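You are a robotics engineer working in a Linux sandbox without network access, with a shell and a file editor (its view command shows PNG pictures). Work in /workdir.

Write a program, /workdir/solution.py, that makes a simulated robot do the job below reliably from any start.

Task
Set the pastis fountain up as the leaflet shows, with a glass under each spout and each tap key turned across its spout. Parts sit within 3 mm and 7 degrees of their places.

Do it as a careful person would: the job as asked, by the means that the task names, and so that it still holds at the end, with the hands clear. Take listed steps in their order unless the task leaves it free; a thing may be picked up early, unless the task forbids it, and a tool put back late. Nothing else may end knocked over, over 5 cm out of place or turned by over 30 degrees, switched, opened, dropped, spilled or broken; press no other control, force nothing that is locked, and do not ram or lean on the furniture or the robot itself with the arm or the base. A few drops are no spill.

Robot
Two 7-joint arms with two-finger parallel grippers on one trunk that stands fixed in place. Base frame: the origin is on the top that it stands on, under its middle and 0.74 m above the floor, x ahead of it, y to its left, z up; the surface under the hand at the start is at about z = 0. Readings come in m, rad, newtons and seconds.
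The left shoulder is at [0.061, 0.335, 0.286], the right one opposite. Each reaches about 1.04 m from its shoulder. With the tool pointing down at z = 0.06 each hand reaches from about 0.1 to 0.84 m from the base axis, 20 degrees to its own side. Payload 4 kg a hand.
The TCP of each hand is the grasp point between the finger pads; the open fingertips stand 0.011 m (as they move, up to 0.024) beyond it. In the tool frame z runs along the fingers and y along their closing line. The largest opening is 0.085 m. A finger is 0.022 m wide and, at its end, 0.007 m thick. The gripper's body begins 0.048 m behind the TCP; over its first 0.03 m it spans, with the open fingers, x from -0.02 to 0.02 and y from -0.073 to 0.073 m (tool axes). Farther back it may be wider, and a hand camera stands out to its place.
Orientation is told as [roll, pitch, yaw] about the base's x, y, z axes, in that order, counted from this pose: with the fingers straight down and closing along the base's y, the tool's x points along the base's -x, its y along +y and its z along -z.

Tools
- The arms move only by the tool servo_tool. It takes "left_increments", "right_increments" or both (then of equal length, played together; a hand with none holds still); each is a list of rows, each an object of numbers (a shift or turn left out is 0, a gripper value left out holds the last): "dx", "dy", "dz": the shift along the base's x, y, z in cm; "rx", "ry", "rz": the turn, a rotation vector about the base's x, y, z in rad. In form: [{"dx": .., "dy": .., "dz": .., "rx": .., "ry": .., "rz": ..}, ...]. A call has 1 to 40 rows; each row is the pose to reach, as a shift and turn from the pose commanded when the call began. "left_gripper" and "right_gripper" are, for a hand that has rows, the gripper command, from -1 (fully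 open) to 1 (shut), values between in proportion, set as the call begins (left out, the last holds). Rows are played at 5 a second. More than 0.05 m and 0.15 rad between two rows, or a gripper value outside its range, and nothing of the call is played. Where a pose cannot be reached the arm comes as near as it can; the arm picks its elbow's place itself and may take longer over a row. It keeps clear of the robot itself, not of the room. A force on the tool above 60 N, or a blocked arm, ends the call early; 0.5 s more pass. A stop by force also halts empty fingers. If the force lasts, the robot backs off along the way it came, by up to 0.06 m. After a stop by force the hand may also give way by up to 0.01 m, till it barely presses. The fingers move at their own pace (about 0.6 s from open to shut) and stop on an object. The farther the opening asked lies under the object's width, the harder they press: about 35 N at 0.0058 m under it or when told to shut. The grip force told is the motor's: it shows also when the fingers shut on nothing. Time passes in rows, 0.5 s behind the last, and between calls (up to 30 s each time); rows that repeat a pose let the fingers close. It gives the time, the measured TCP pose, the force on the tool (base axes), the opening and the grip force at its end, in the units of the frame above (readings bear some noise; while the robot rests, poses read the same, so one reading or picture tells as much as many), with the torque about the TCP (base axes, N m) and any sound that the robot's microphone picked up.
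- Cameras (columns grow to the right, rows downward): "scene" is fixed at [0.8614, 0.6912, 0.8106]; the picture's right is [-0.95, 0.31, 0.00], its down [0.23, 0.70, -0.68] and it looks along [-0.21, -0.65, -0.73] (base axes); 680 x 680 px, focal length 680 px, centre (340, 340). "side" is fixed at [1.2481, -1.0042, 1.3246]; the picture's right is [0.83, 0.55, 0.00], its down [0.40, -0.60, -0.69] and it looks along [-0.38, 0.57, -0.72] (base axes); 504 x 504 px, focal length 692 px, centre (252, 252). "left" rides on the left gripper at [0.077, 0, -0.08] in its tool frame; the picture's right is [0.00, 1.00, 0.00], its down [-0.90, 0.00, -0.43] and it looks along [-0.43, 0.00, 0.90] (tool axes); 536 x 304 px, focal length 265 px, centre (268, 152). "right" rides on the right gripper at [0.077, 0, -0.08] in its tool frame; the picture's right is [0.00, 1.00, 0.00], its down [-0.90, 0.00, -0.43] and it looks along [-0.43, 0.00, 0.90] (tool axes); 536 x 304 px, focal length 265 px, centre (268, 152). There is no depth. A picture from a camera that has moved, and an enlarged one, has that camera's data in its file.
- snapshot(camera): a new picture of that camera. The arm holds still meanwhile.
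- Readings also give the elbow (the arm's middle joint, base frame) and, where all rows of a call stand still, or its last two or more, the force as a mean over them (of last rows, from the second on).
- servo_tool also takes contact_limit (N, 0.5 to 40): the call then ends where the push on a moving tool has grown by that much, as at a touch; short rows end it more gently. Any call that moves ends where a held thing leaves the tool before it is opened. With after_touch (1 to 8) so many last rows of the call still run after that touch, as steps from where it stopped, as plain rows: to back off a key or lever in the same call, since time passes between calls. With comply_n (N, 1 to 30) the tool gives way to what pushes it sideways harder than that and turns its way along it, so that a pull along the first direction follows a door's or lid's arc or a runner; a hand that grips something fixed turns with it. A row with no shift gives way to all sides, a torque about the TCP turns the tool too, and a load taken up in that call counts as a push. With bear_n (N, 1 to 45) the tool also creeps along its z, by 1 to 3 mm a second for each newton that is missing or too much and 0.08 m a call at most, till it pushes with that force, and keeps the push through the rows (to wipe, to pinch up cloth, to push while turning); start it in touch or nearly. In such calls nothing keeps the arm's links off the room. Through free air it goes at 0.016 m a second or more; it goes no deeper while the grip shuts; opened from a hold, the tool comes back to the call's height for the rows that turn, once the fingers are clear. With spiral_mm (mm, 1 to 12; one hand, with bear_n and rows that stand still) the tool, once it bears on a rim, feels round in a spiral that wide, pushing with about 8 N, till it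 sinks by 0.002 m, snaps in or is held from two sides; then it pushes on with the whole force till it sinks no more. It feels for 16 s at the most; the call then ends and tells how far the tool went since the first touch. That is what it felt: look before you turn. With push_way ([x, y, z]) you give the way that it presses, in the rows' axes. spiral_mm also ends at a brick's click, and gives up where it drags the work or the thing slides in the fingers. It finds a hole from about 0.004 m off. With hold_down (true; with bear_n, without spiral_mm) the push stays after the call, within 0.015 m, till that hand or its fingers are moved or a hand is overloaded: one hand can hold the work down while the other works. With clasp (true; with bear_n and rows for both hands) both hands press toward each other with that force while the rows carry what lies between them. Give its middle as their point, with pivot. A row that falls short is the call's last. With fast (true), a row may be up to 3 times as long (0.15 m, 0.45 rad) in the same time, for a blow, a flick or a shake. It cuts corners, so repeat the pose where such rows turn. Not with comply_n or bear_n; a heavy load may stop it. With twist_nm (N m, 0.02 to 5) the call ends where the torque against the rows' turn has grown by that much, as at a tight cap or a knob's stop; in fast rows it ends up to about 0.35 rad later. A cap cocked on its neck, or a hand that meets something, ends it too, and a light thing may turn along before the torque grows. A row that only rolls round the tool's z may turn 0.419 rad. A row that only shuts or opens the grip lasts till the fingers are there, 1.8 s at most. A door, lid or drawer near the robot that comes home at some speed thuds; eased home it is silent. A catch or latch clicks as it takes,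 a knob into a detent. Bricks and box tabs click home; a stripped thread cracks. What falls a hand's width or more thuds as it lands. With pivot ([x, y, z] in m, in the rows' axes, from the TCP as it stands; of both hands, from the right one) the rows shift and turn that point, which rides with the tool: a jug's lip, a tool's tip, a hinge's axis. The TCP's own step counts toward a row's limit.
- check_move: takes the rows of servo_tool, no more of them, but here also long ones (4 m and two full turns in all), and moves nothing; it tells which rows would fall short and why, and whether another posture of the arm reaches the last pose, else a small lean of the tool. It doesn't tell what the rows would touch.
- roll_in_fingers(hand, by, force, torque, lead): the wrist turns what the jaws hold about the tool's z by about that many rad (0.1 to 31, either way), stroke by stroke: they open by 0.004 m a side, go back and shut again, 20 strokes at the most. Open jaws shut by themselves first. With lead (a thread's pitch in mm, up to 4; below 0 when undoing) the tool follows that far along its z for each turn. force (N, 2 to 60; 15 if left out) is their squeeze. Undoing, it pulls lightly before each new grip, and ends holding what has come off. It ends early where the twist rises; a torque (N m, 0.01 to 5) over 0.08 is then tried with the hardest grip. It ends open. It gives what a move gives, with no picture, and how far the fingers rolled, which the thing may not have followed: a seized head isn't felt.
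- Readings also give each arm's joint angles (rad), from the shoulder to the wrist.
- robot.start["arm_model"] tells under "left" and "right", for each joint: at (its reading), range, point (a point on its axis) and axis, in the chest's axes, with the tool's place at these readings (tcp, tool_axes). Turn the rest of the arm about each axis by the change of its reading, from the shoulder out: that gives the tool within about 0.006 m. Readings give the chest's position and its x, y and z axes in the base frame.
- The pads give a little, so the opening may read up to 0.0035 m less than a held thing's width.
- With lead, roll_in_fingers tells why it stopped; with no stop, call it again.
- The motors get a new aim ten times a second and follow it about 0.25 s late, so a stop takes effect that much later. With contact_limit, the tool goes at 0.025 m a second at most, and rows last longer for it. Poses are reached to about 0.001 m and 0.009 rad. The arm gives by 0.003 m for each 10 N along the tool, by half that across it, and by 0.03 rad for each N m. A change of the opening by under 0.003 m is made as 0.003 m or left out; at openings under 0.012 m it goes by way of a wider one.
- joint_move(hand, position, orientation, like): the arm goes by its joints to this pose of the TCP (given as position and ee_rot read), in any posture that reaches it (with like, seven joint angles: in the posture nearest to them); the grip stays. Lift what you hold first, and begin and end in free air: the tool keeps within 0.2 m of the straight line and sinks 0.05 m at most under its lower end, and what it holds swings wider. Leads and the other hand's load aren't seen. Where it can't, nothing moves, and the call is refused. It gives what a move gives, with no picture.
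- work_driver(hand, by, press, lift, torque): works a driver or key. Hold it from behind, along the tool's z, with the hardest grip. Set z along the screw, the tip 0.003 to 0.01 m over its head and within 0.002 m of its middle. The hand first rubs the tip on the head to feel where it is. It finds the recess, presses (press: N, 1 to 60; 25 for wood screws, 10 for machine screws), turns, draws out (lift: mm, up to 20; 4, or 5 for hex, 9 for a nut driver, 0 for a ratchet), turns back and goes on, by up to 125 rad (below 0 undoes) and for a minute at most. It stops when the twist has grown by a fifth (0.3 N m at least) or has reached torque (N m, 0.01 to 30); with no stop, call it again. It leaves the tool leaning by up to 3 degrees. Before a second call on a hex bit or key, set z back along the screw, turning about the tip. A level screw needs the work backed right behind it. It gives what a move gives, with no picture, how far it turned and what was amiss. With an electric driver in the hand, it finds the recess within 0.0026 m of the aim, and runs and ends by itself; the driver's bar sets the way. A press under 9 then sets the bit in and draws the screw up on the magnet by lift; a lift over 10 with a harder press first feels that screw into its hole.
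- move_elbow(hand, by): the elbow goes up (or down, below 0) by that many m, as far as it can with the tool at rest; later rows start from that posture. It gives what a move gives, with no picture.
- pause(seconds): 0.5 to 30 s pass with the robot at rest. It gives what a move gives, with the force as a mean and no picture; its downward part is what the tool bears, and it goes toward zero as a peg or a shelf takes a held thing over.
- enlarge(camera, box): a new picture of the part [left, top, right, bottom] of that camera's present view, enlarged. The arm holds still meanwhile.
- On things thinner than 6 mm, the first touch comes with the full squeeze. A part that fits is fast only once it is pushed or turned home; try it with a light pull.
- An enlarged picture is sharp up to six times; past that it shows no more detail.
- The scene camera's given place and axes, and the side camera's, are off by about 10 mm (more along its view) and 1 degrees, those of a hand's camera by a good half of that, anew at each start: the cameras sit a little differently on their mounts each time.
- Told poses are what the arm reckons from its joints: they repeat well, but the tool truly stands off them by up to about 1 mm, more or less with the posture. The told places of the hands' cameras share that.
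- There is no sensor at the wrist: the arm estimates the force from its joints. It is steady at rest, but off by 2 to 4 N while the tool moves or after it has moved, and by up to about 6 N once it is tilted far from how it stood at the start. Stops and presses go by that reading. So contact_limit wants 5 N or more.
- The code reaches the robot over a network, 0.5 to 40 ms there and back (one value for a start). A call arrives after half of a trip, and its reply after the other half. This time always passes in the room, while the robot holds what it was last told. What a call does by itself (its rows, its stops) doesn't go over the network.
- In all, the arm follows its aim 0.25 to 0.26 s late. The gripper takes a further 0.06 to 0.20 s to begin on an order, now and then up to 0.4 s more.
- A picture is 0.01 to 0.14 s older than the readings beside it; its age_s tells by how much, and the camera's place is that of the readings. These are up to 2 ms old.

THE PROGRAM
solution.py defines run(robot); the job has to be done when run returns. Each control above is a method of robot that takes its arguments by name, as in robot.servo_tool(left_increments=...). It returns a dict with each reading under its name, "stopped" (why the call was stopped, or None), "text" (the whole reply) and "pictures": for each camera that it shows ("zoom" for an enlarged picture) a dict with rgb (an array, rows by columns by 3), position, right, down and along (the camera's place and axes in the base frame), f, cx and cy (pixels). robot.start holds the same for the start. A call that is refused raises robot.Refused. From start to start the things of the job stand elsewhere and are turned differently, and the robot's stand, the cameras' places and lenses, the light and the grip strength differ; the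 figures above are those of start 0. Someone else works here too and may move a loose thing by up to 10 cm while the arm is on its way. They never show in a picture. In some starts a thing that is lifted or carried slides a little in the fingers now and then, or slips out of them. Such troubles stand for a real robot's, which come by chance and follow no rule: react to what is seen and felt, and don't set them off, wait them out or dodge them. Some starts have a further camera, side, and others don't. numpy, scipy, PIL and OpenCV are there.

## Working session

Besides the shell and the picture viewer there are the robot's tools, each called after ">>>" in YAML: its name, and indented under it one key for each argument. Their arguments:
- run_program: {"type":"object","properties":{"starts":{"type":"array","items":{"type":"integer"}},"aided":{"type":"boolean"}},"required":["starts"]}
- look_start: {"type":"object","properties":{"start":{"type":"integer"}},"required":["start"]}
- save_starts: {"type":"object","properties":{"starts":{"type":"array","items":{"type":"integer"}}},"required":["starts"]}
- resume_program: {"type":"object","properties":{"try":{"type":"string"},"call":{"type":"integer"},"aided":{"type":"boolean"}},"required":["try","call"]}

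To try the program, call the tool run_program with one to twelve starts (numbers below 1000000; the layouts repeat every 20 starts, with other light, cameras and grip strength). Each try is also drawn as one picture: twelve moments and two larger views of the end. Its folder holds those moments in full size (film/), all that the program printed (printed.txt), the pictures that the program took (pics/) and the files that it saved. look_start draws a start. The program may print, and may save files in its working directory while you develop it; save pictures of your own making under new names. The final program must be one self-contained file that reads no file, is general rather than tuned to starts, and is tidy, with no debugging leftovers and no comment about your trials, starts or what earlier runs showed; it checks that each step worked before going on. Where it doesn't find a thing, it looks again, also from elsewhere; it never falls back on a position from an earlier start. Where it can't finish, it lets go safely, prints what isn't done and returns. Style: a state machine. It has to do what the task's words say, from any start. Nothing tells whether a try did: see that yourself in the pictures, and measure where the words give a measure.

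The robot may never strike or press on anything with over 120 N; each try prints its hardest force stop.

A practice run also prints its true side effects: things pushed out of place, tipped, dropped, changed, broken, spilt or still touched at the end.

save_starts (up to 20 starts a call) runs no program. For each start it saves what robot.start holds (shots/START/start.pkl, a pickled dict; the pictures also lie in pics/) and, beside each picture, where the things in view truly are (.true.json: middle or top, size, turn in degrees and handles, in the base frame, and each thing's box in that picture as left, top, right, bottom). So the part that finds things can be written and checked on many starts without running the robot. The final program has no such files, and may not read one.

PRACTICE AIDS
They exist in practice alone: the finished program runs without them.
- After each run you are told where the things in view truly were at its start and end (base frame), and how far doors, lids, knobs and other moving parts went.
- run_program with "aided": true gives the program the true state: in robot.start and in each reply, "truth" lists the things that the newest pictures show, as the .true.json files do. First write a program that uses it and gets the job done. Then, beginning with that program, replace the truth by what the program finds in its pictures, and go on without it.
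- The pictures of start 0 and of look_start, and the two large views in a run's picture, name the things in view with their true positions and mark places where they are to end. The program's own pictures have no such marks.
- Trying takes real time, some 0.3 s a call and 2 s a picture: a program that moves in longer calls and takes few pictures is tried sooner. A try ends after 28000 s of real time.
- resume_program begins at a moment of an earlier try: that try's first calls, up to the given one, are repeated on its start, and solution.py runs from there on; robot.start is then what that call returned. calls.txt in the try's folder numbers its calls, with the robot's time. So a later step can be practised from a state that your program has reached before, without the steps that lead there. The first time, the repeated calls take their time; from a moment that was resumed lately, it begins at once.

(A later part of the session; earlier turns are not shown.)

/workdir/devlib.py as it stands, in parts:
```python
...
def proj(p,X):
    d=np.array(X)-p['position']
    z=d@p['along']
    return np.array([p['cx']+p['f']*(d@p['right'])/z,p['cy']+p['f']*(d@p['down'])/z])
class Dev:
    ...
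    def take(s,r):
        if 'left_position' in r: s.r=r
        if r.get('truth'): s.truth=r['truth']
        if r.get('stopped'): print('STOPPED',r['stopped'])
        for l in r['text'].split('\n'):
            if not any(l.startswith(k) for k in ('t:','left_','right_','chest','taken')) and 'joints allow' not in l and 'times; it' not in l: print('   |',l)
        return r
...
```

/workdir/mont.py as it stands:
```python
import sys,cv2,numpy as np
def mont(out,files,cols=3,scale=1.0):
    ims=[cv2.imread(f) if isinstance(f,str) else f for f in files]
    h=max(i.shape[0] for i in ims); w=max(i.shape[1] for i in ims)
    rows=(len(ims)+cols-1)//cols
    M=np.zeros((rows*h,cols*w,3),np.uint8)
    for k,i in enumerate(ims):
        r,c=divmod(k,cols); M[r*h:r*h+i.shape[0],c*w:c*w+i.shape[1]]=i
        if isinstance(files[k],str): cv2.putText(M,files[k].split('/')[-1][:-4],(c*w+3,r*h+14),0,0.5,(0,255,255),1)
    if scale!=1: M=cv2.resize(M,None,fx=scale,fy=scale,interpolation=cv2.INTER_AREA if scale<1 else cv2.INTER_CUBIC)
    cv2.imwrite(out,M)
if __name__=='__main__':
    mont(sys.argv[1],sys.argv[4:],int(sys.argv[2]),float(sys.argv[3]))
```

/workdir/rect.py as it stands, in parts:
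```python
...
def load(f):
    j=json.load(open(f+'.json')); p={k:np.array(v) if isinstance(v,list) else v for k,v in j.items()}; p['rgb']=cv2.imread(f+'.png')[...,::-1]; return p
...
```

View /workdir/tmp/a.png

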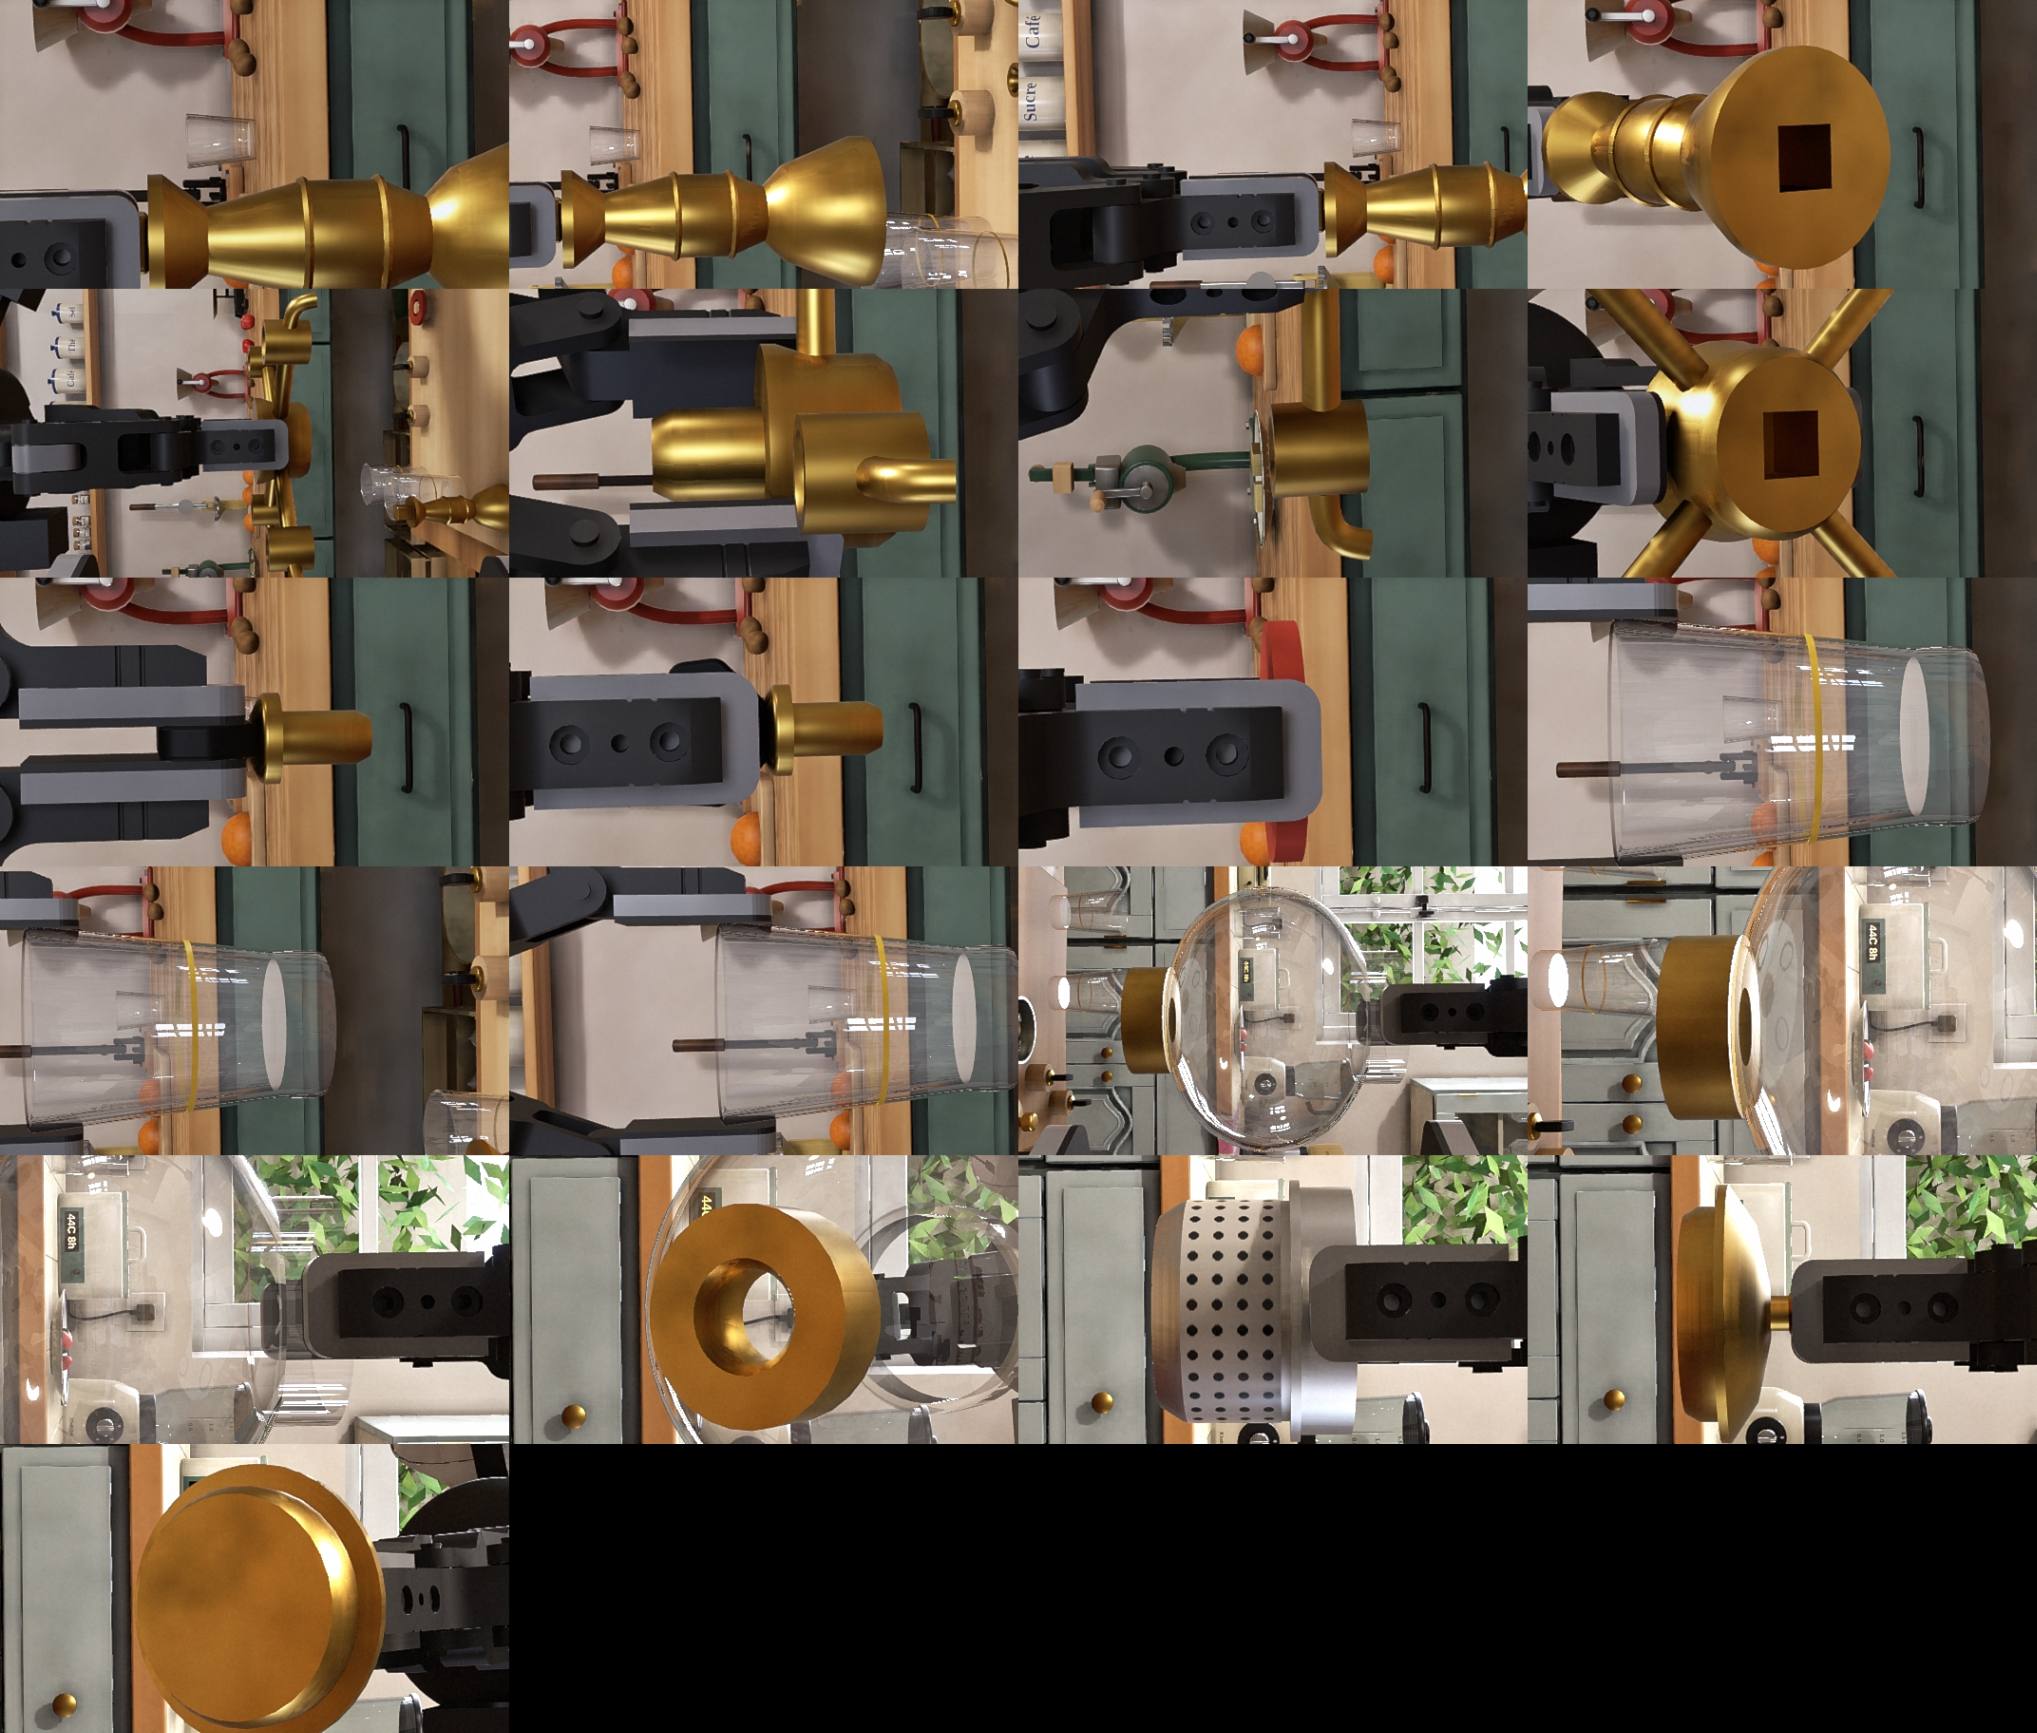

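View /workdir/tmp/b.png

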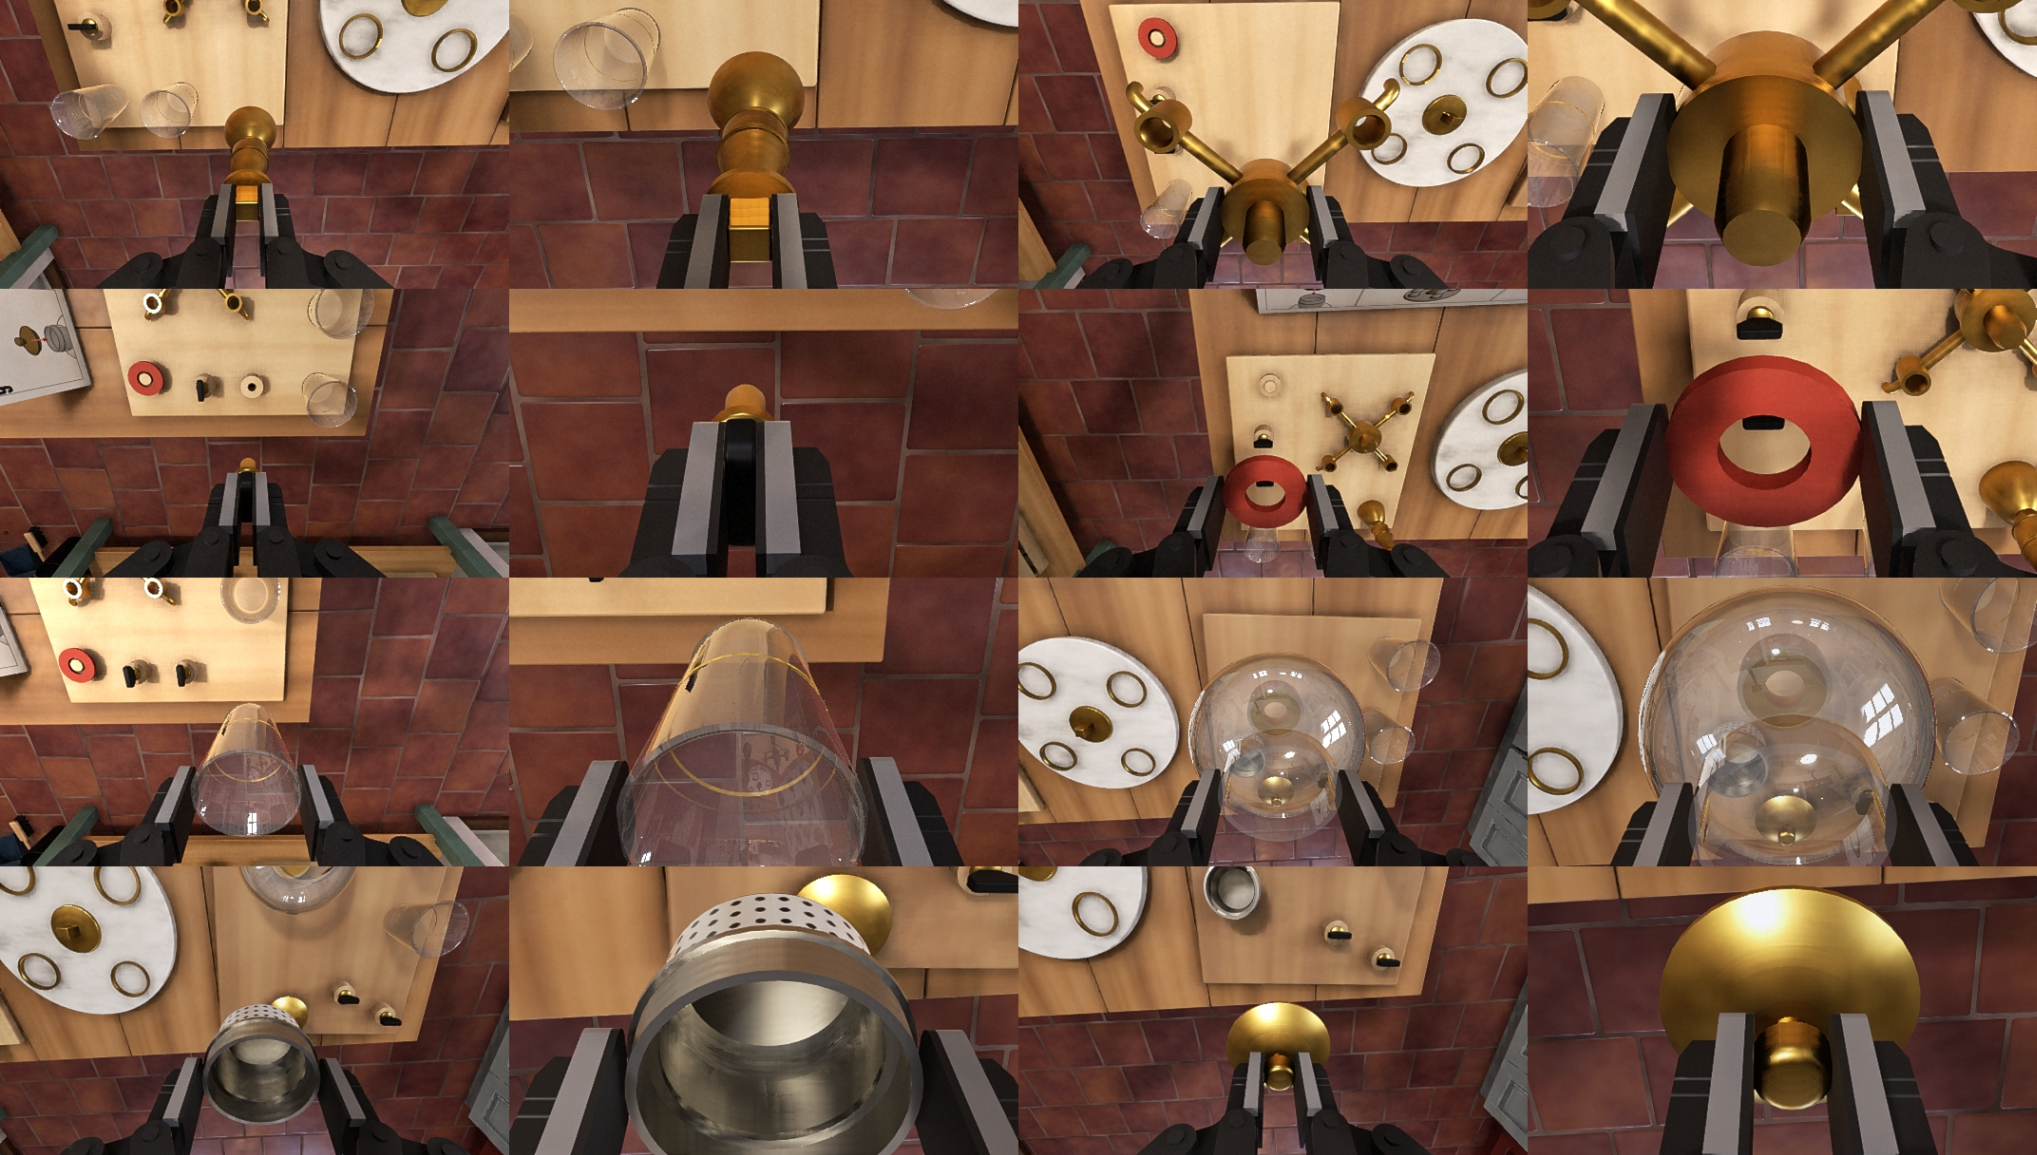

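```bash
mkdir -p /workdir/src; cd /workdir; cat > src/10_geom.py <<'EOF'
import cv2
import numpy as np
from scipy import ndimage
from scipy.spatial import ConvexHull
from scipy.spatial.transform import Rotation

MM = 1e-3
UP = np.array([0.0, 0.0, 1.0])
TOOL_DOWN = np.diag([-1.0, 1.0, -1.0])


# ---------------------------------------------------------------- geometry

def unit(v):
    return v / (np.linalg.norm(v, axis=-1, keepdims=True) + 1e-12)


def turn(vector):
    return Rotation.from_rotvec(vector).as_matrix()


def turn_z(angle):
    return turn(UP * angle)


def wrap(angle, period):
    return (angle + period / 2) % period - period / 2


class Pose:
    """A rigid placement: origin p, and axes in the columns of R."""

    def __init__(self, p=(0, 0, 0), R=None):
        self.p = np.array(p, float)
        self.R = np.eye(3) if R is None else np.array(R, float)

    def __matmul__(self, other):
        return Pose(self.apply(other.p), self.R @ other.R)

    def apply(self, points):
        return np.asarray(points) @ self.R.T + self.p

    def local(self, points):
        return (np.asarray(points) - self.p) @ self.R

    def inverse(self):
        return Pose(-self.p @ self.R, self.R.T)

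    def shifted(self, by):
        return Pose(self.p + by, self.R)

    def raised(self, height):
        return self.shifted(UP * height)

    @property
    def yaw(self):
        return np.arctan2(-self.R[0, 1], self.R[1, 1])

    @property
    def tilt(self):
        return np.arccos(np.clip(self.R[2, 2], -1, 1))


def upright(p, yaw=0.0):
    return Pose(p, turn_z(yaw))


# ---------------------------------------------------------------- shapes

class Turned:
    """A body of revolution. The profile is (radius, height) in mm, counter-clockwise;
    a third entry marks a circle that shows as an edge also where it is no outline."""

    CELL = 0.25 * MM

    def __init__(self, profile, pose=None, clear=False, spacing=2.0):
        self.profile = np.array([q[:2] for q in profile], float) * MM
        self.crease = [len(q) > 2 for q in profile]
        self.pose, self.clear, self.spacing = pose or Pose(), clear, spacing * MM
        step = np.roll(self.profile, -1, 0) - self.profile
        self.normals = unit(np.c_[step[:, 1], -step[:, 0]])
        self.counts = np.ceil(np.linalg.norm(step, axis=1) / self.spacing).astype(int)
        self.rounds = 4 * np.ceil(self.profile[:, 0] * np.pi / 2 / self.spacing).astype(int)
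        self.low = np.array([0.0, self.profile[:, 1].min()]) - 4 * self.CELL
        cells = (self.profile - self.low) / self.CELL
        cells[self.profile[:, 0] == 0, 0] = -4
        mask = np.zeros(np.ceil(cells.max(0))[::-1].astype(int) + 4, np.uint8)
        cv2.fillPoly(mask, [np.round((cells - 0.5) * 16).astype(np.int32)], 1, shift=4)
        self.mask = ndimage.distance_transform_edt(mask) > 2.1

    def inside(self, points):
        q = self.pose.local(points)
        col = (np.hypot(q[..., 0], q[..., 1]) - self.low[0]) / self.CELL
        row = (q[..., 2] - self.low[1]) / self.CELL
        return self.mask[np.clip(row, 0, self.mask.shape[0] - 1).astype(int),
                         np.clip(col, 0, self.mask.shape[1] - 1).astype(int)]

    def edges(self, eye):
        """Points and tangents along the body's edges, and which of them show from the eye."""
        eye = self.pose.local(eye)
        reach, bearing = np.hypot(eye[0], eye[1]), np.arctan2(eye[1], eye[0])
        points, tangents, shown = [], [], []
        for i, (r, z) in enumerate(self.profile):
            if self.rounds[i]:
                a = (np.arange(self.rounds[i]) + 0.5) * 2 * np.pi / self.rounds[i]
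                sight = np.c_[reach * np.cos(a - bearing) - r, np.full(len(a), eye[2] - z)]
                before, after = sight @ self.normals[i - 1] > 0, sight @ self.normals[i] > 0
                points.append(np.c_[r * np.cos(a), r * np.sin(a), np.full(len(a), z)])
                tangents.append(np.c_[-np.sin(a), np.cos(a), np.zeros(len(a))])
                shown.append((before != after) | (self.crease[i] & (before | self.clear)))
            r2, z2 = self.profile[(i + 1) % len(self.profile)]
            out, up = self.normals[i]
            if abs(out) > 1e-6 and max(r, r2) > 0:
                cosine = (r - up * (eye[2] - z) / out) / (reach + 1e-9)
                t = ((np.arange(self.counts[i]) + 0.5) / self.counts[i])[:, None]
                for side in (-1, 1):
                    a = bearing + side * np.arccos(np.clip(cosine, -1, 1))
                    ends = np.array([[q * np.cos(a), q * np.sin(a), h] for q, h in ((r, z), (r2, z2))])
                    points.append(ends[0] + t * (ends[1] - ends[0]))
                    tangents.append(np.tile(unit(ends[1] - ends[0]), (len(t), 1)))
                    shown.append(np.full(len(t), abs(cosine) < 1 and out > 0))
        return self.pose.apply(np.vstack(points)), np.vstack(tangents) @ self.pose.R.T, np.concatenate(shown)


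class Block:
    """A convex body from its corners in mm."""

    clear = False

    def __init__(self, corners, creases=True, spacing=1.5):
        corners = np.array(corners, float) * MM
        hull = ConvexHull(corners)
        self.planes, self.creases = hull.equations, creases
        points, tangents, faces = [], [], []
        for i, simplex in enumerate(hull.simplices):
            for k, j in enumerate(hull.neighbors[i]):
                if j > i and self.planes[i, :3] @ self.planes[j, :3] < 0.999:
                    a, b = corners[np.delete(simplex, k)]
                    count = int(np.linalg.norm(b - a) / (spacing * MM))
                    for n in range(count):
                        points.append(a + (b - a) * (n + 1) / (count + 1))
                        tangents.append(unit(b - a))
                        faces.append((i, j))
        self.points, self.tangents, self.faces = np.array(points), np.array(tangents), np.array(faces)

    def inside(self, points):
        return (points @ self.planes[:, :3].T + self.planes[:, 3]).max(-1) < -0.3 * MM

    def edges(self, eye):
        facing = (self.planes[:, :3] @ eye + self.planes[:, 3] > 0)[self.faces].sum(1)
        return self.points, self.tangents, (facing == 1) | (self.creases & (facing == 2))


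def box(xs, ys, zs):
    return [(x, y, z) for x in xs for y in ys for z in zs]


class Shape:
    """A part made of bodies; its origin is the middle of its underside."""

    def __init__(self, *bodies):
        self.bodies = bodies
        points = self.edges(np.array([1.0, 0.0, 0.0]))[0]
        self.low, self.high = points.min(0), points.max(0)
        self.middle = (self.low + self.high) / 2
        self.radius = np.linalg.norm(points - self.middle, axis=1).max()

    def edges(self, eye):
        return [np.concatenate(column) for column in zip(*(body.edges(eye) for body in self.bodies))]

    def hides(self, points, eye):
        """Which of the points lie behind the opaque bodies, seen from the eye."""
        hidden = np.zeros(len(points), bool)
        way = unit(eye - points)
        with np.errstate(divide="ignore", invalid="ignore"):
            walls = np.array([(self.low - points) / way, (self.high - points) / way])
        enter = np.maximum(walls.min(0).max(1), 0.5 * MM)
        leave = np.minimum(walls.max(0).min(1), np.linalg.norm(eye - points, axis=1))
        hit = np.flatnonzero(leave > enter)
        if len(hit):
            steps = np.linspace(0, 1, int(np.clip((leave - enter)[hit].max() / (0.6 * MM), 4, 150)))
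            along = enter[hit, None] + (leave - enter)[hit, None] * steps
            probes = points[hit, None] + along[..., None] * way[hit, None]
            for body in self.bodies:
                if not body.clear:
                    hidden[hit] |= body.inside(probes).any(1)
        return hidden

    def seen_from(self, eye):
        points, tangents, shown = self.edges(eye)
        points, tangents = points[shown], tangents[shown]
        keep = ~self.hides(points, eye)
        return points[keep], tangents[keep]
EOF
cat > dv.py <<'EOF'
"""development helpers for measuring the parts"""
exec(open('/workdir/src/10_geom.py').read())
import pickle
from scipy.optimize import least_squares
from mont import mont
class V:
    def __init__(s,l):
        s.l=l; s.rgb=l['rgb']; s.f,s.c=l['f'],np.array([l['cx'],l['cy']])
        U,_,Vt=np.linalg.svd(np.c_[l['right'],l['down'],l['along']]); s.told=Pose(l['position'],U@Vt); s.pose=s.told
        s.img=cv2.GaussianBlur(s.rgb.astype(np.float32),(0,0),0.6); s.cam=l.get('cam'); s.k=np.zeros(2)
    def mount(s,m):
        s.pose=s.told@Pose(m[:3],turn(m[3:6])); s.k=m[6:8] if len(m)>6 else np.zeros(2); return s
    def project(s,X):
        q=s.pose.local(X); u=q[...,:2]/q[...,2:]
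        return s.c+s.f*(1+s.k[0])*u*(1+s.k[1]*(u*u).sum(-1,keepdims=True))
    def tool(s,h=None):
        h=h or s.cam; st=s.l['state']
        return Pose(st[h+'_position'],Rotation.from_euler('xyz',st[h+'_ee_rot']).as_matrix()@TOOL_DOWN)
def measure(v,X,T,w):
    u=v.project(X); t=unit(v.project(X+T*1e-4)-u); n=np.c_[-t[:,1],t[:,0]]
    s=np.arange(-w-1.5,w+1.51,0.5)
    G=u[:,None,None]+s[None,:,None,None]*n[:,None,None]+np.array([-1.5,0,1.5])[None,None,:,None]*t[:,None,None]-0.5
    G=G.astype(np.float32).reshape(len(u),-1,2)
    I=cv2.remap(v.img,G[...,0],G[...,1],cv2.INTER_LINEAR,borderMode=cv2.BORDER_REPLICATE).reshape(len(u),len(s),3,3).mean(2)
    g=np.linalg.norm(I[:,2:]-I[:,:-2],axis=-1); s=s[1:-1]
    pk=(g[:,1:-1]>=g[:,:-2])&(g[:,1:-1]>g[:,2:])
    sc=np.where(pk,g[:,1:-1]*np.exp(-0.5*(s[1:-1]/(0.6*w))**2),0)
    k=sc.argmax(1)+1; i=np.arange(len(u)); a,b,c=g[i,k-1],g[i,k],g[i,k+1]
    d=s[k]+0.5*0.5*(a-c)/np.minimum(a-2*b+c,-1e-6)
    H,W=v.rgb.shape[:2]
    ok=(sc.max(1)>2)&(u>3).all(1)&(u[:,0]<W-3)&(u[:,1]<H-3)
    return u+d[:,None]*n,n,np.where(ok,b/(b+12),0)
def hand_shape(w):
    sn=(w/2-0.005)/0.057; e=(0.024-0.013*(1-np.sqrt(1-sn*sn))/0.247)*1000; w*=500
    B=[]
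    for s in (-1,1):
        B.append(Block(box((-12,12),(s*(w-1),s*(w+9)),(e-39,e+1)),spacing=8))
        B.append(Block(box((-9,9),(s*(w+6),s*(w+16)),(e-45,e-4)),spacing=8))
        B.append(Block(box((-20,20),(s*(w+1),s*(w+22)),(e-38,))+box((-20,20),(s*5,s*74),(-50,)),spacing=8))
    return Shape(*B)
def bundle(P,free,scene,windows=(8,5,3,2,2),prior={},verbose=True,fingers=True):
    """P: dict of arrays; scene(P) -> list of (view, shape, pose) with the views' mounts set"""
    def get(): return np.concatenate([np.atleast_1d(P[k]).astype(float) for k in free])
    def put(x):
        i=0
        for k in free:
            n=np.size(P[k]); P[k]=x[i:i+n].copy() if np.ndim(P[k]) else x[i]; i+=n
    P0={k:np.copy(P[k]) for k in prior}
    for w in windows:
        obs=[]
        for v,sh,ps in scene(P):
            eye=ps.local(v.pose.p); X,T,sw=sh.edges(eye); idx=np.flatnonzero(sw); idx=idx[~sh.hides(X[idx],eye)]
            if fingers and v.cam in('left','right'):
                for h in ('left','right'):
                    tl=v.tool(h); idx=idx[~hand_shape(v.l['state'][h+'_width']).hides(tl.local(ps.apply(X[idx])),tl.local(v.pose.p))]
            q,n,wt=measure(v,ps.apply(X[idx]),T[idx]@ps.R.T,w); k=wt>0
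            obs.append((idx[k],q[k],n[k],wt[k],len(X)))
        def res(x):
            put(x); r=[]
            for (v,sh,ps),(idx,q,n,wt,N) in zip(scene(P),obs):
                X=sh.edges(ps.local(v.pose.p))[0]; assert len(X)==N
                r.append(((v.project(ps.apply(X[idx]))-q)*n).sum(1))
            return np.concatenate(r)
        x=get(); wt=np.concatenate([o[3] for o in obs]); r=res(x)
        J=np.stack([(res(x+1e-5*e)-r)/1e-5 for e in np.eye(len(x))],1); put(x)
        pw=np.concatenate([np.ones(np.size(P[k]))/np.square(prior[k]) if k in prior else np.full(np.size(P[k]),1e-4) for k in free])
        x0=np.concatenate([np.atleast_1d(P0[k] if k in prior else P[k]).astype(float) for k in free])
        d=np.zeros(len(x))
        for it in range(15):
            e=r+J@d; W=wt/(1+(e/(0.25*w))**2)
            d=np.linalg.solve(J.T@(W[:,None]*J)+np.diag(pw),-J.T@(W*r)-pw*(x-x0))
        put(x+d)
        if verbose: print('w',w,'n',len(r),'med',np.median(np.abs(e)).round(3))
    return obs
def draw(v,sh,ps,scale=2,im=None,col=(0,255,0)):
    if im is None: im=cv2.resize(v.rgb[...,::-1],None,fx=scale,fy=scale,interpolation=cv2.INTER_CUBIC)
    X,T=sh.seen_from(ps.local(v.pose.p))
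    for u in v.project(ps.apply(X))*scale-0.5:
        if np.abs(u).max()<1e4: cv2.circle(im,tuple(np.round(u*16).astype(int)),14,col,-1,cv2.LINE_AA,4)
    return im
EOF
cat > tmp/c1.py <<'EOF'
import sys; sys.path.insert(0,'.')
from dv import *
L=pickle.load(open('runs/003_start0/log.pkl','rb'))
views=[V(l) for l in L if l['tag'].startswith('foot') and ('box' in l or l['tag']=='footpeg')]
def foot(g):
    R,zt,ra,ro,ri,zr,rd,zd,rd2,pw,rc,zc=g
    B=[Turned([(0,0),(R,0),(R,zc),(rc,zt),(0,zt)],spacing=5),Turned([(0,zt),(rd,zt,1),(rd2,zd),(0,zd)],spacing=2.1),Block(box((-pw,pw),(-pw,pw),(zd,42)),spacing=2.3)]
    for k in range(4):
        a=np.pi/4+k*np.pi/2
        B.append(Turned([(ri,zt,1),(ro,zt,1),(ro,zr),(ri+1.2,zr)],Pose([ra*MM*np.cos(a),ra*MM*np.sin(a),0]),spacing=2.9))
    return Shape(*B)
P=dict(left=np.zeros(6),right=np.zeros(6),foot=np.array([.583,.046,np.radians(-9)]),g=np.array([114,16,82,23.5,20,20,28,20,27,5.6,112,14.]),k=np.zeros(2),dl=np.zeros(3))
cache={}
def scene(P):
    key=P['g'].tobytes()
    if key not in cache: cache[key]=foot(P['g'])
    return [(v.mount(np.r_[P[v.cam],P['k']]),cache[key],upright([*P['foot'][:2],0]+P['dl']*(v.cam=='left'),P['foot'][2])) for v in views]
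pr=dict(left=[.006]*3+[.01]*3,right=[.006]*3+[.01]*3,g=0.5,foot=[.001,.001,.02],dl=0.001)
bundle(P,['left','right'],scene,(14,10,6),pr)
bundle(P,['left','right','foot','g'],scene,(6,4,3,2,2),pr)
np.set_printoptions(precision=4,suppress=True); print(P)
bundle(P,['left','right','foot','g','k','dl'],scene,(2,2),pr);print(P)
S=scene(P); mont('tmp/a.png',[draw(*S[i]) for i in (0,3,7,8,9,17)],2)
EOF
time python3 tmp/c1.py
```

```text
w 14 n 10905 med 1.401
w 10 n 11029 med 1.132
w 6 n 11039 med 1.002
w 6 n 11040 med 0.714
w 4 n 11283 med 0.603
w 3 n 11282 med 0.554
w 2 n 11243 med 0.478
w 2 n 11165 med 0.408
{'left': array([-0.0026, -0.0072, -0.0014, -0.0193,  0.0098, -0.0151]), 'right': array([ 0.0029, -0.0022, -0.0036,  0.0049,  0.0022,  0.0078]), 'foot': array([ 0.583 ,  0.0463, -0.1439]), 'g': array([113.802 ,  16.0116,  79.8903,  23.8231,  20.29  ,  20.7483,
        27.8874,  19.2532,  26.9318,   5.4632, 112.2069,  13.6829]), 'k': array([0., 0.]), 'dl': array([0., 0., 0.])}
w 2 n 10921 med 0.196
w 2 n 11290 med 0.169
{'left': array([-0.0047, -0.005 , -0.0005, -0.0108,  0.0126, -0.0098]), 'right': array([ 0.0037, -0.0024, -0.0029,  0.0054, -0.0003,  0.012 ]), 'foot': array([ 0.5828,  0.0466, -0.1488]), 'g': array([114.0474,  15.7699,  80.0579,  23.9178,  20.3142,  20.4633,
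        27.9377,  18.9646,  26.908 ,   5.4622, 112.4189,  13.5746]), 'k': array([-0.004, -0.004]), 'dl': array([ 0.001 , -0.0019,  0.0001])}
real	0m19.405s
user	0m19.524s
sys	0m0.739s
```

View /workdir/tmp/a.png

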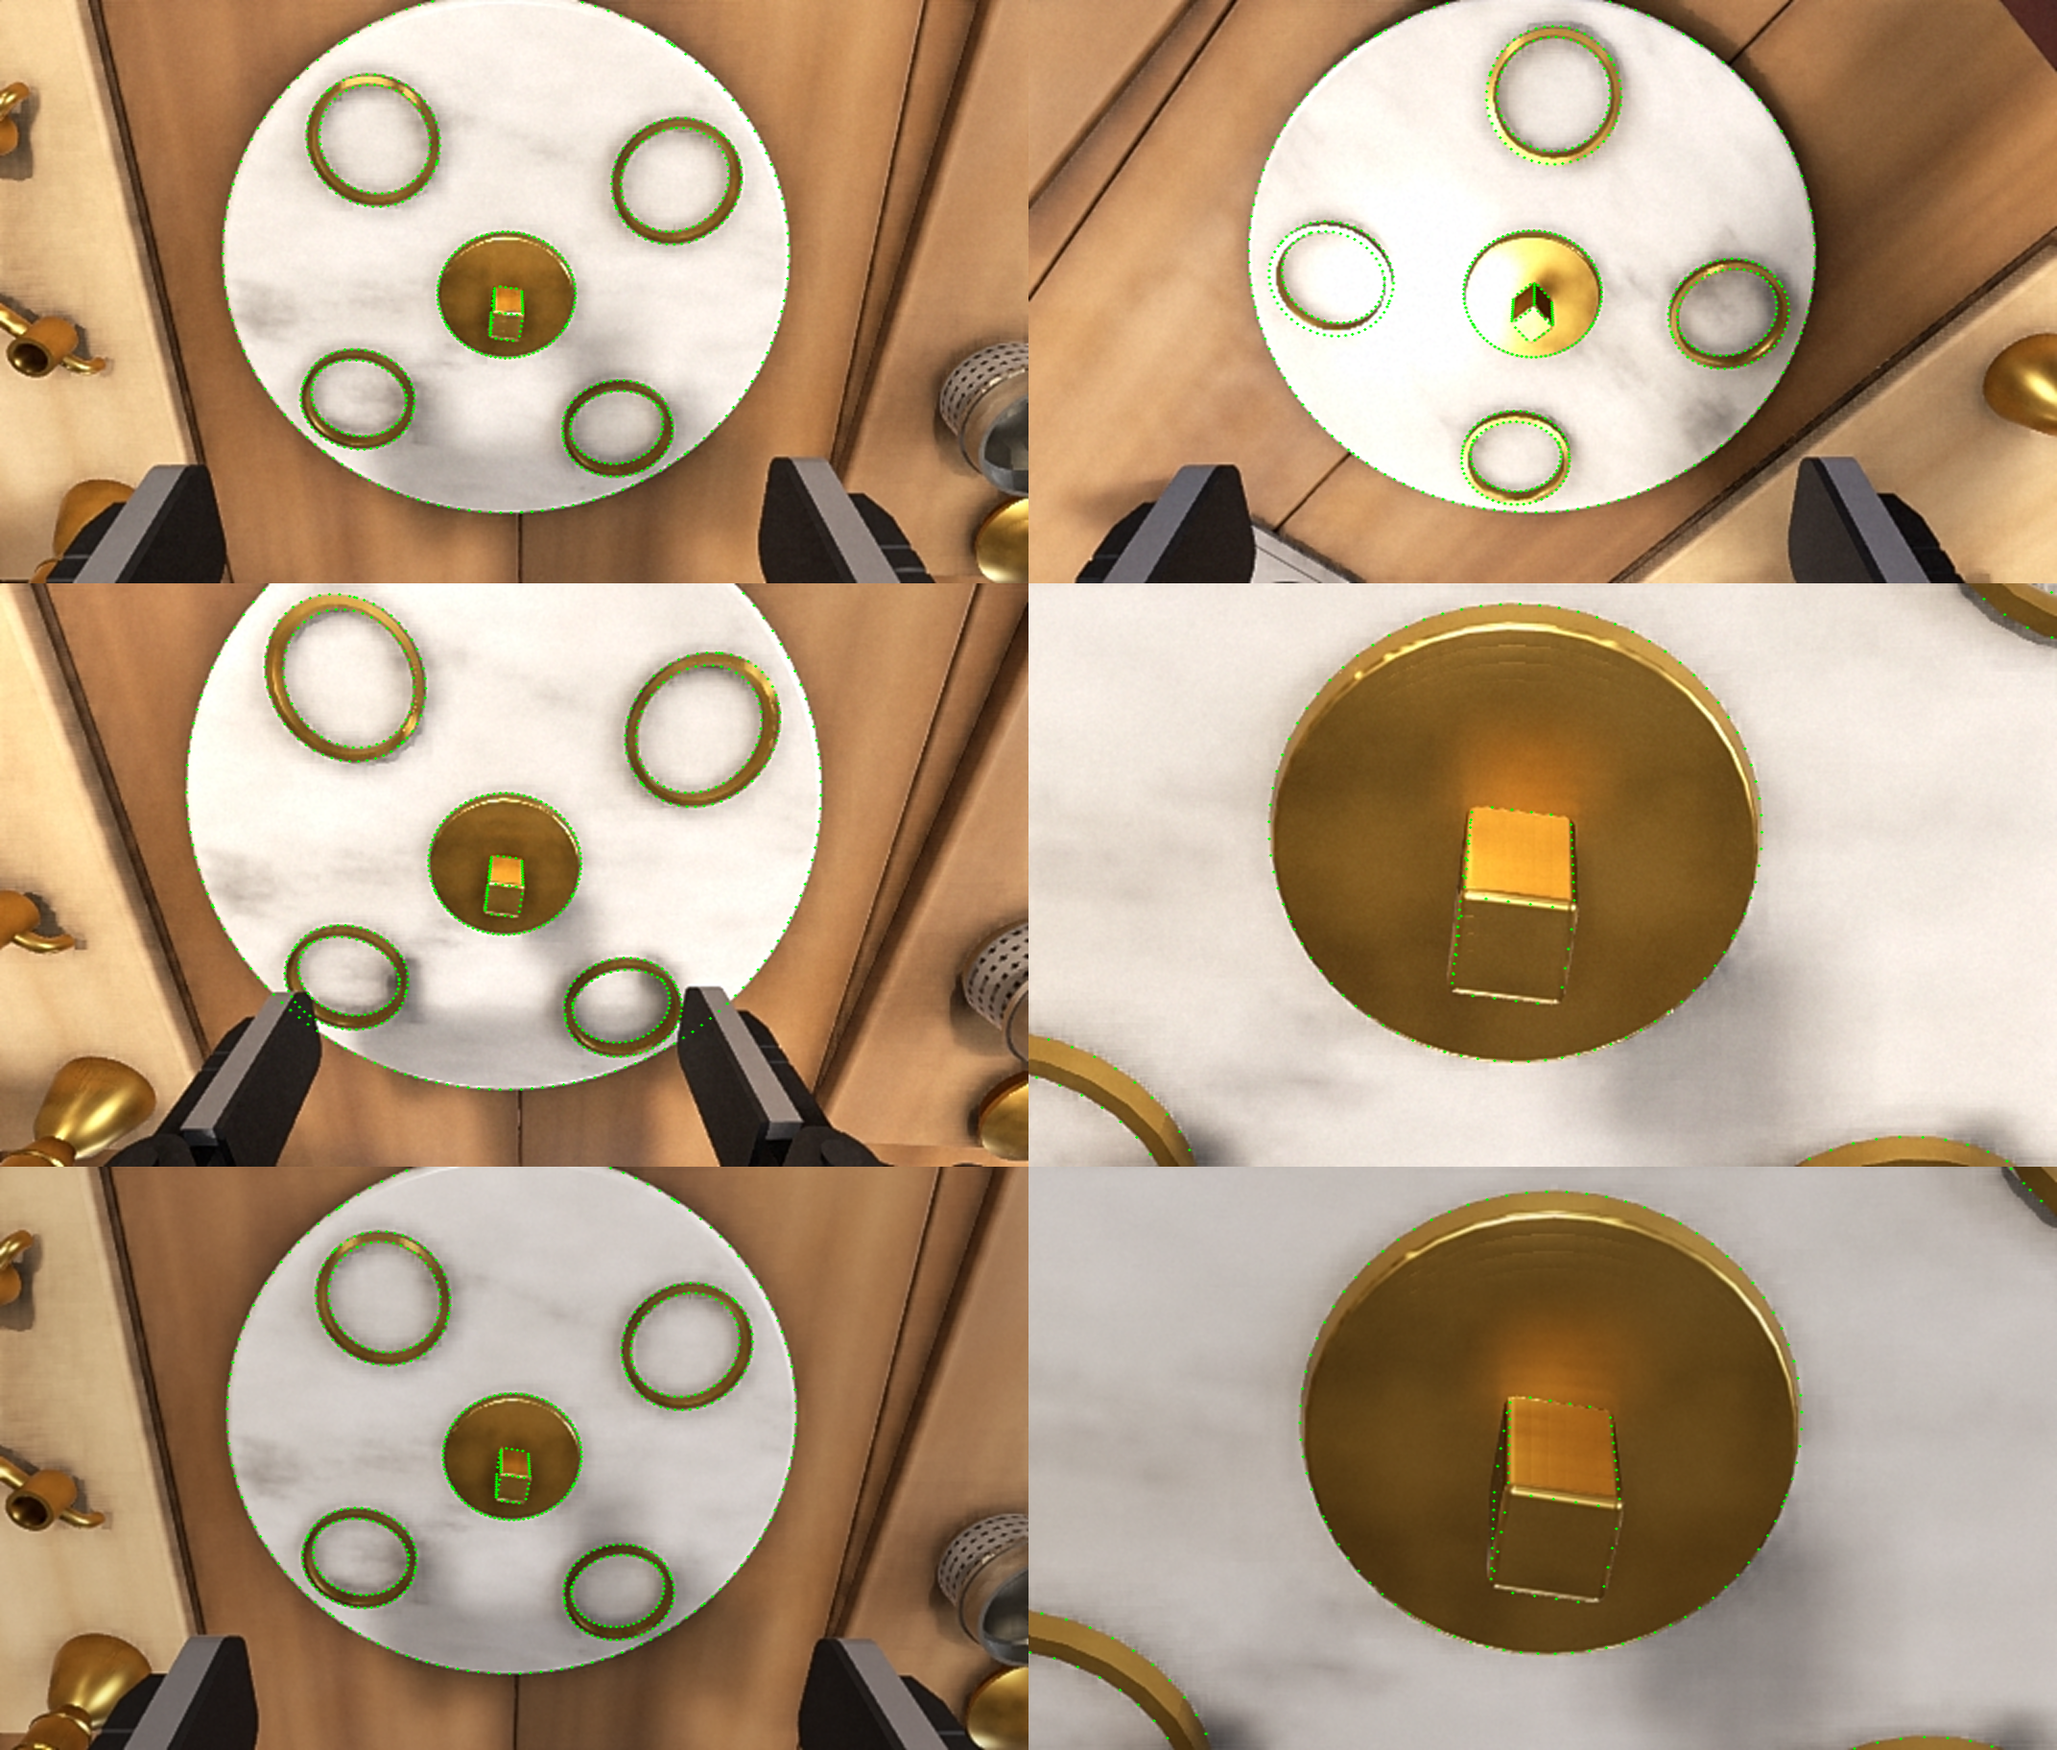

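```bash
cd /workdir; cat >> tmp/c1.py <<'EOF'
P['k']=np.zeros(2); P['dl']=np.r_[P['dl'],0]; pr['dl']=[.002]*3+[.01]; pr.pop('left');pr.pop('right'); pr['g']=np.array([0.01]+[1]*11); P['g'][0]=114
def scene(P):
    key=P['g'].tobytes()
    if key not in cache: cache[key]=foot(P['g'])
    return [(v.mount(np.r_[P[v.cam],P['k']]),cache[key],upright([*P['foot'][:2],0]+P['dl'][:3]*(v.cam=='left'),P['foot'][2]+P['dl'][3]*(v.cam=='left'))) for v in views]
bundle(P,['left','right','foot','g','dl'],scene,(4,4,3,3,2,2),pr);print(P)
for v,sh,ps in scene(P):
    Q=dict(d=np.zeros(6))
    bundle(Q,['d'],lambda Q:[(v,sh,Pose(ps.p+Q['d'][:3],turn(Q['d'][3:])@ps.R))],(3,2,2),verbose=False)
    print(v.cam,round(v.tool().yaw,2),(Q['d']*1000).round(2))
bundle(P,['left','right','foot','g','dl','k'],scene,(2,2),pr);print(P)
EOF
time python3 tmp/c1.py | tail -42
```

```text
w 6 n 11039 med 1.002
w 6 n 11040 med 0.714
w 4 n 11283 med 0.603
w 3 n 11282 med 0.554
w 2 n 11243 med 0.478
w 2 n 11165 med 0.408
{'left': array([-0.0026, -0.0072, -0.0014, -0.0193,  0.0098, -0.0151]), 'right': array([ 0.0029, -0.0022, -0.0036,  0.0049,  0.0022,  0.0078]), 'foot': array([ 0.583 ,  0.0463, -0.1439]), 'g': array([113.802 ,  16.0116,  79.8903,  23.8231,  20.29  ,  20.7483,
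        27.8874,  19.2532,  26.9318,   5.4632, 112.2069,  13.6829]), 'k': array([0., 0.]), 'dl': array([0., 0., 0.])}
w 2 n 10921 med 0.196
w 2 n 11290 med 0.169
{'left': array([-0.0047, -0.005 , -0.0005, -0.0108,  0.0126, -0.0098]), 'right': array([ 0.0037, -0.0024, -0.0029,  0.0054, -0.0003,  0.012 ]), 'foot': array([ 0.5828,  0.0466, -0.1488]), 'g': array([114.0474,  15.7699,  80.0579,  23.9178,  20.3142,  20.4633,
        27.9377,  18.9646,  26.908 ,   5.4622, 112.4189,  13.5746]), 'k': array([-0.004, -0.004]), 'dl': array([ 0.001 , -0.0019,  0.0001])}
w 4 n 11327 med 0.19
w 4 n 11334 med 0.185
w 3 n 11325 med 0.177
w 3 n 11128 med 0.172
w 2 n 11094 med 0.169
w 2 n 11091 med 0.168
{'left': array([-0.0047, -0.0052, -0.0011, -0.0109,  0.0123, -0.0059]), 'right': array([ 0.0037, -0.0025, -0.0037,  0.0052, -0.0002,  0.0084]), 'foot': array([ 0.5828,  0.0466, -0.145 ]), 'g': array([113.9952,  15.6108,  80.002 ,  23.8956,  20.2836,  20.2872,
        27.9511,  18.85  ,  26.8644,   5.4686, 112.2304,  13.2622]), 'k': array([0., 0.]), 'dl': array([ 0.001 , -0.0019, -0.0001, -0.0078])}
right -0.0 [-0.14  0.13  0.15  0.47  0.38 -0.25]
right -0.8 [ 0.08 -0.16 -0.12  1.86  1.57  0.49]
right -1.6 [-0.12  0.02 -0.06  2.53  0.99 -0.39]
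right -2.39 [ 0.   -0.18 -0.03  2.97 -0.36  0.1 ]
right -3.1 [-0.04  0.11 -0.12  0.78 -2.21 -0.01]
right -1.6 [ 0.11  0.08 -0.17  2.29  1.06 -0.85]
right 0.0 [ 0.02 -0.1   0.3   0.6   0.44 -0.22]
right -0.0 [-0.09  0.05  0.21  1.02  1.7   0.38]
right -0.0 [-0.18  0.01  0.19  2.65  2.84  1.93]
left -0.0 [-0.05 -0.05  0.07 -0.39 -0.18 -0.07]
left 0.8 [ 0.05 -0.06  0.29  0.13 -0.69 -0.44]
left 1.59 [ 0.04  0.15 -0.45  0.41  0.27  0.06]
left 2.4 [-0.04  0.1  -0.21  0.44 -1.72 -0.97]
left 3.1 [-0.2  -0.1  -0.07 -1.33 -0.58 -0.03]
left 1.6 [ 0.03  0.08 -0.28  0.48  0.65  0.54]
left 0.0 [-0.    0.14 -0.12 -0.47 -0.05  0.46]
left 0.0 [-0.06  0.04  0.22 -1.18  0.61 -0.24]
left 0.0 [-0.16 -0.    0.21  1.81  0.82  2.17]
w 2 n 11091 med 0.16
w 2 n 11094 med 0.159
{'left': array([-0.0047, -0.005 , -0.0006, -0.0107,  0.0123, -0.0058]), 'right': array([ 0.0036, -0.0025, -0.0028,  0.0053, -0.    ,  0.0079]), 'foot': array([ 0.5828,  0.0466, -0.1445]), 'g': array([113.9955,  15.5982,  80.0319,  23.9111,  20.2982,  20.2669,
        27.942 ,  18.8331,  26.8532,   5.4707, 112.324 ,  13.4187]), 'k': array([-0.0033, -0.0023]), 'dl': array([ 0.001 , -0.0019,  0.0003, -0.0085])}
real	0m42.148s
user	0m43.089s
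sys	0m0.850s
```

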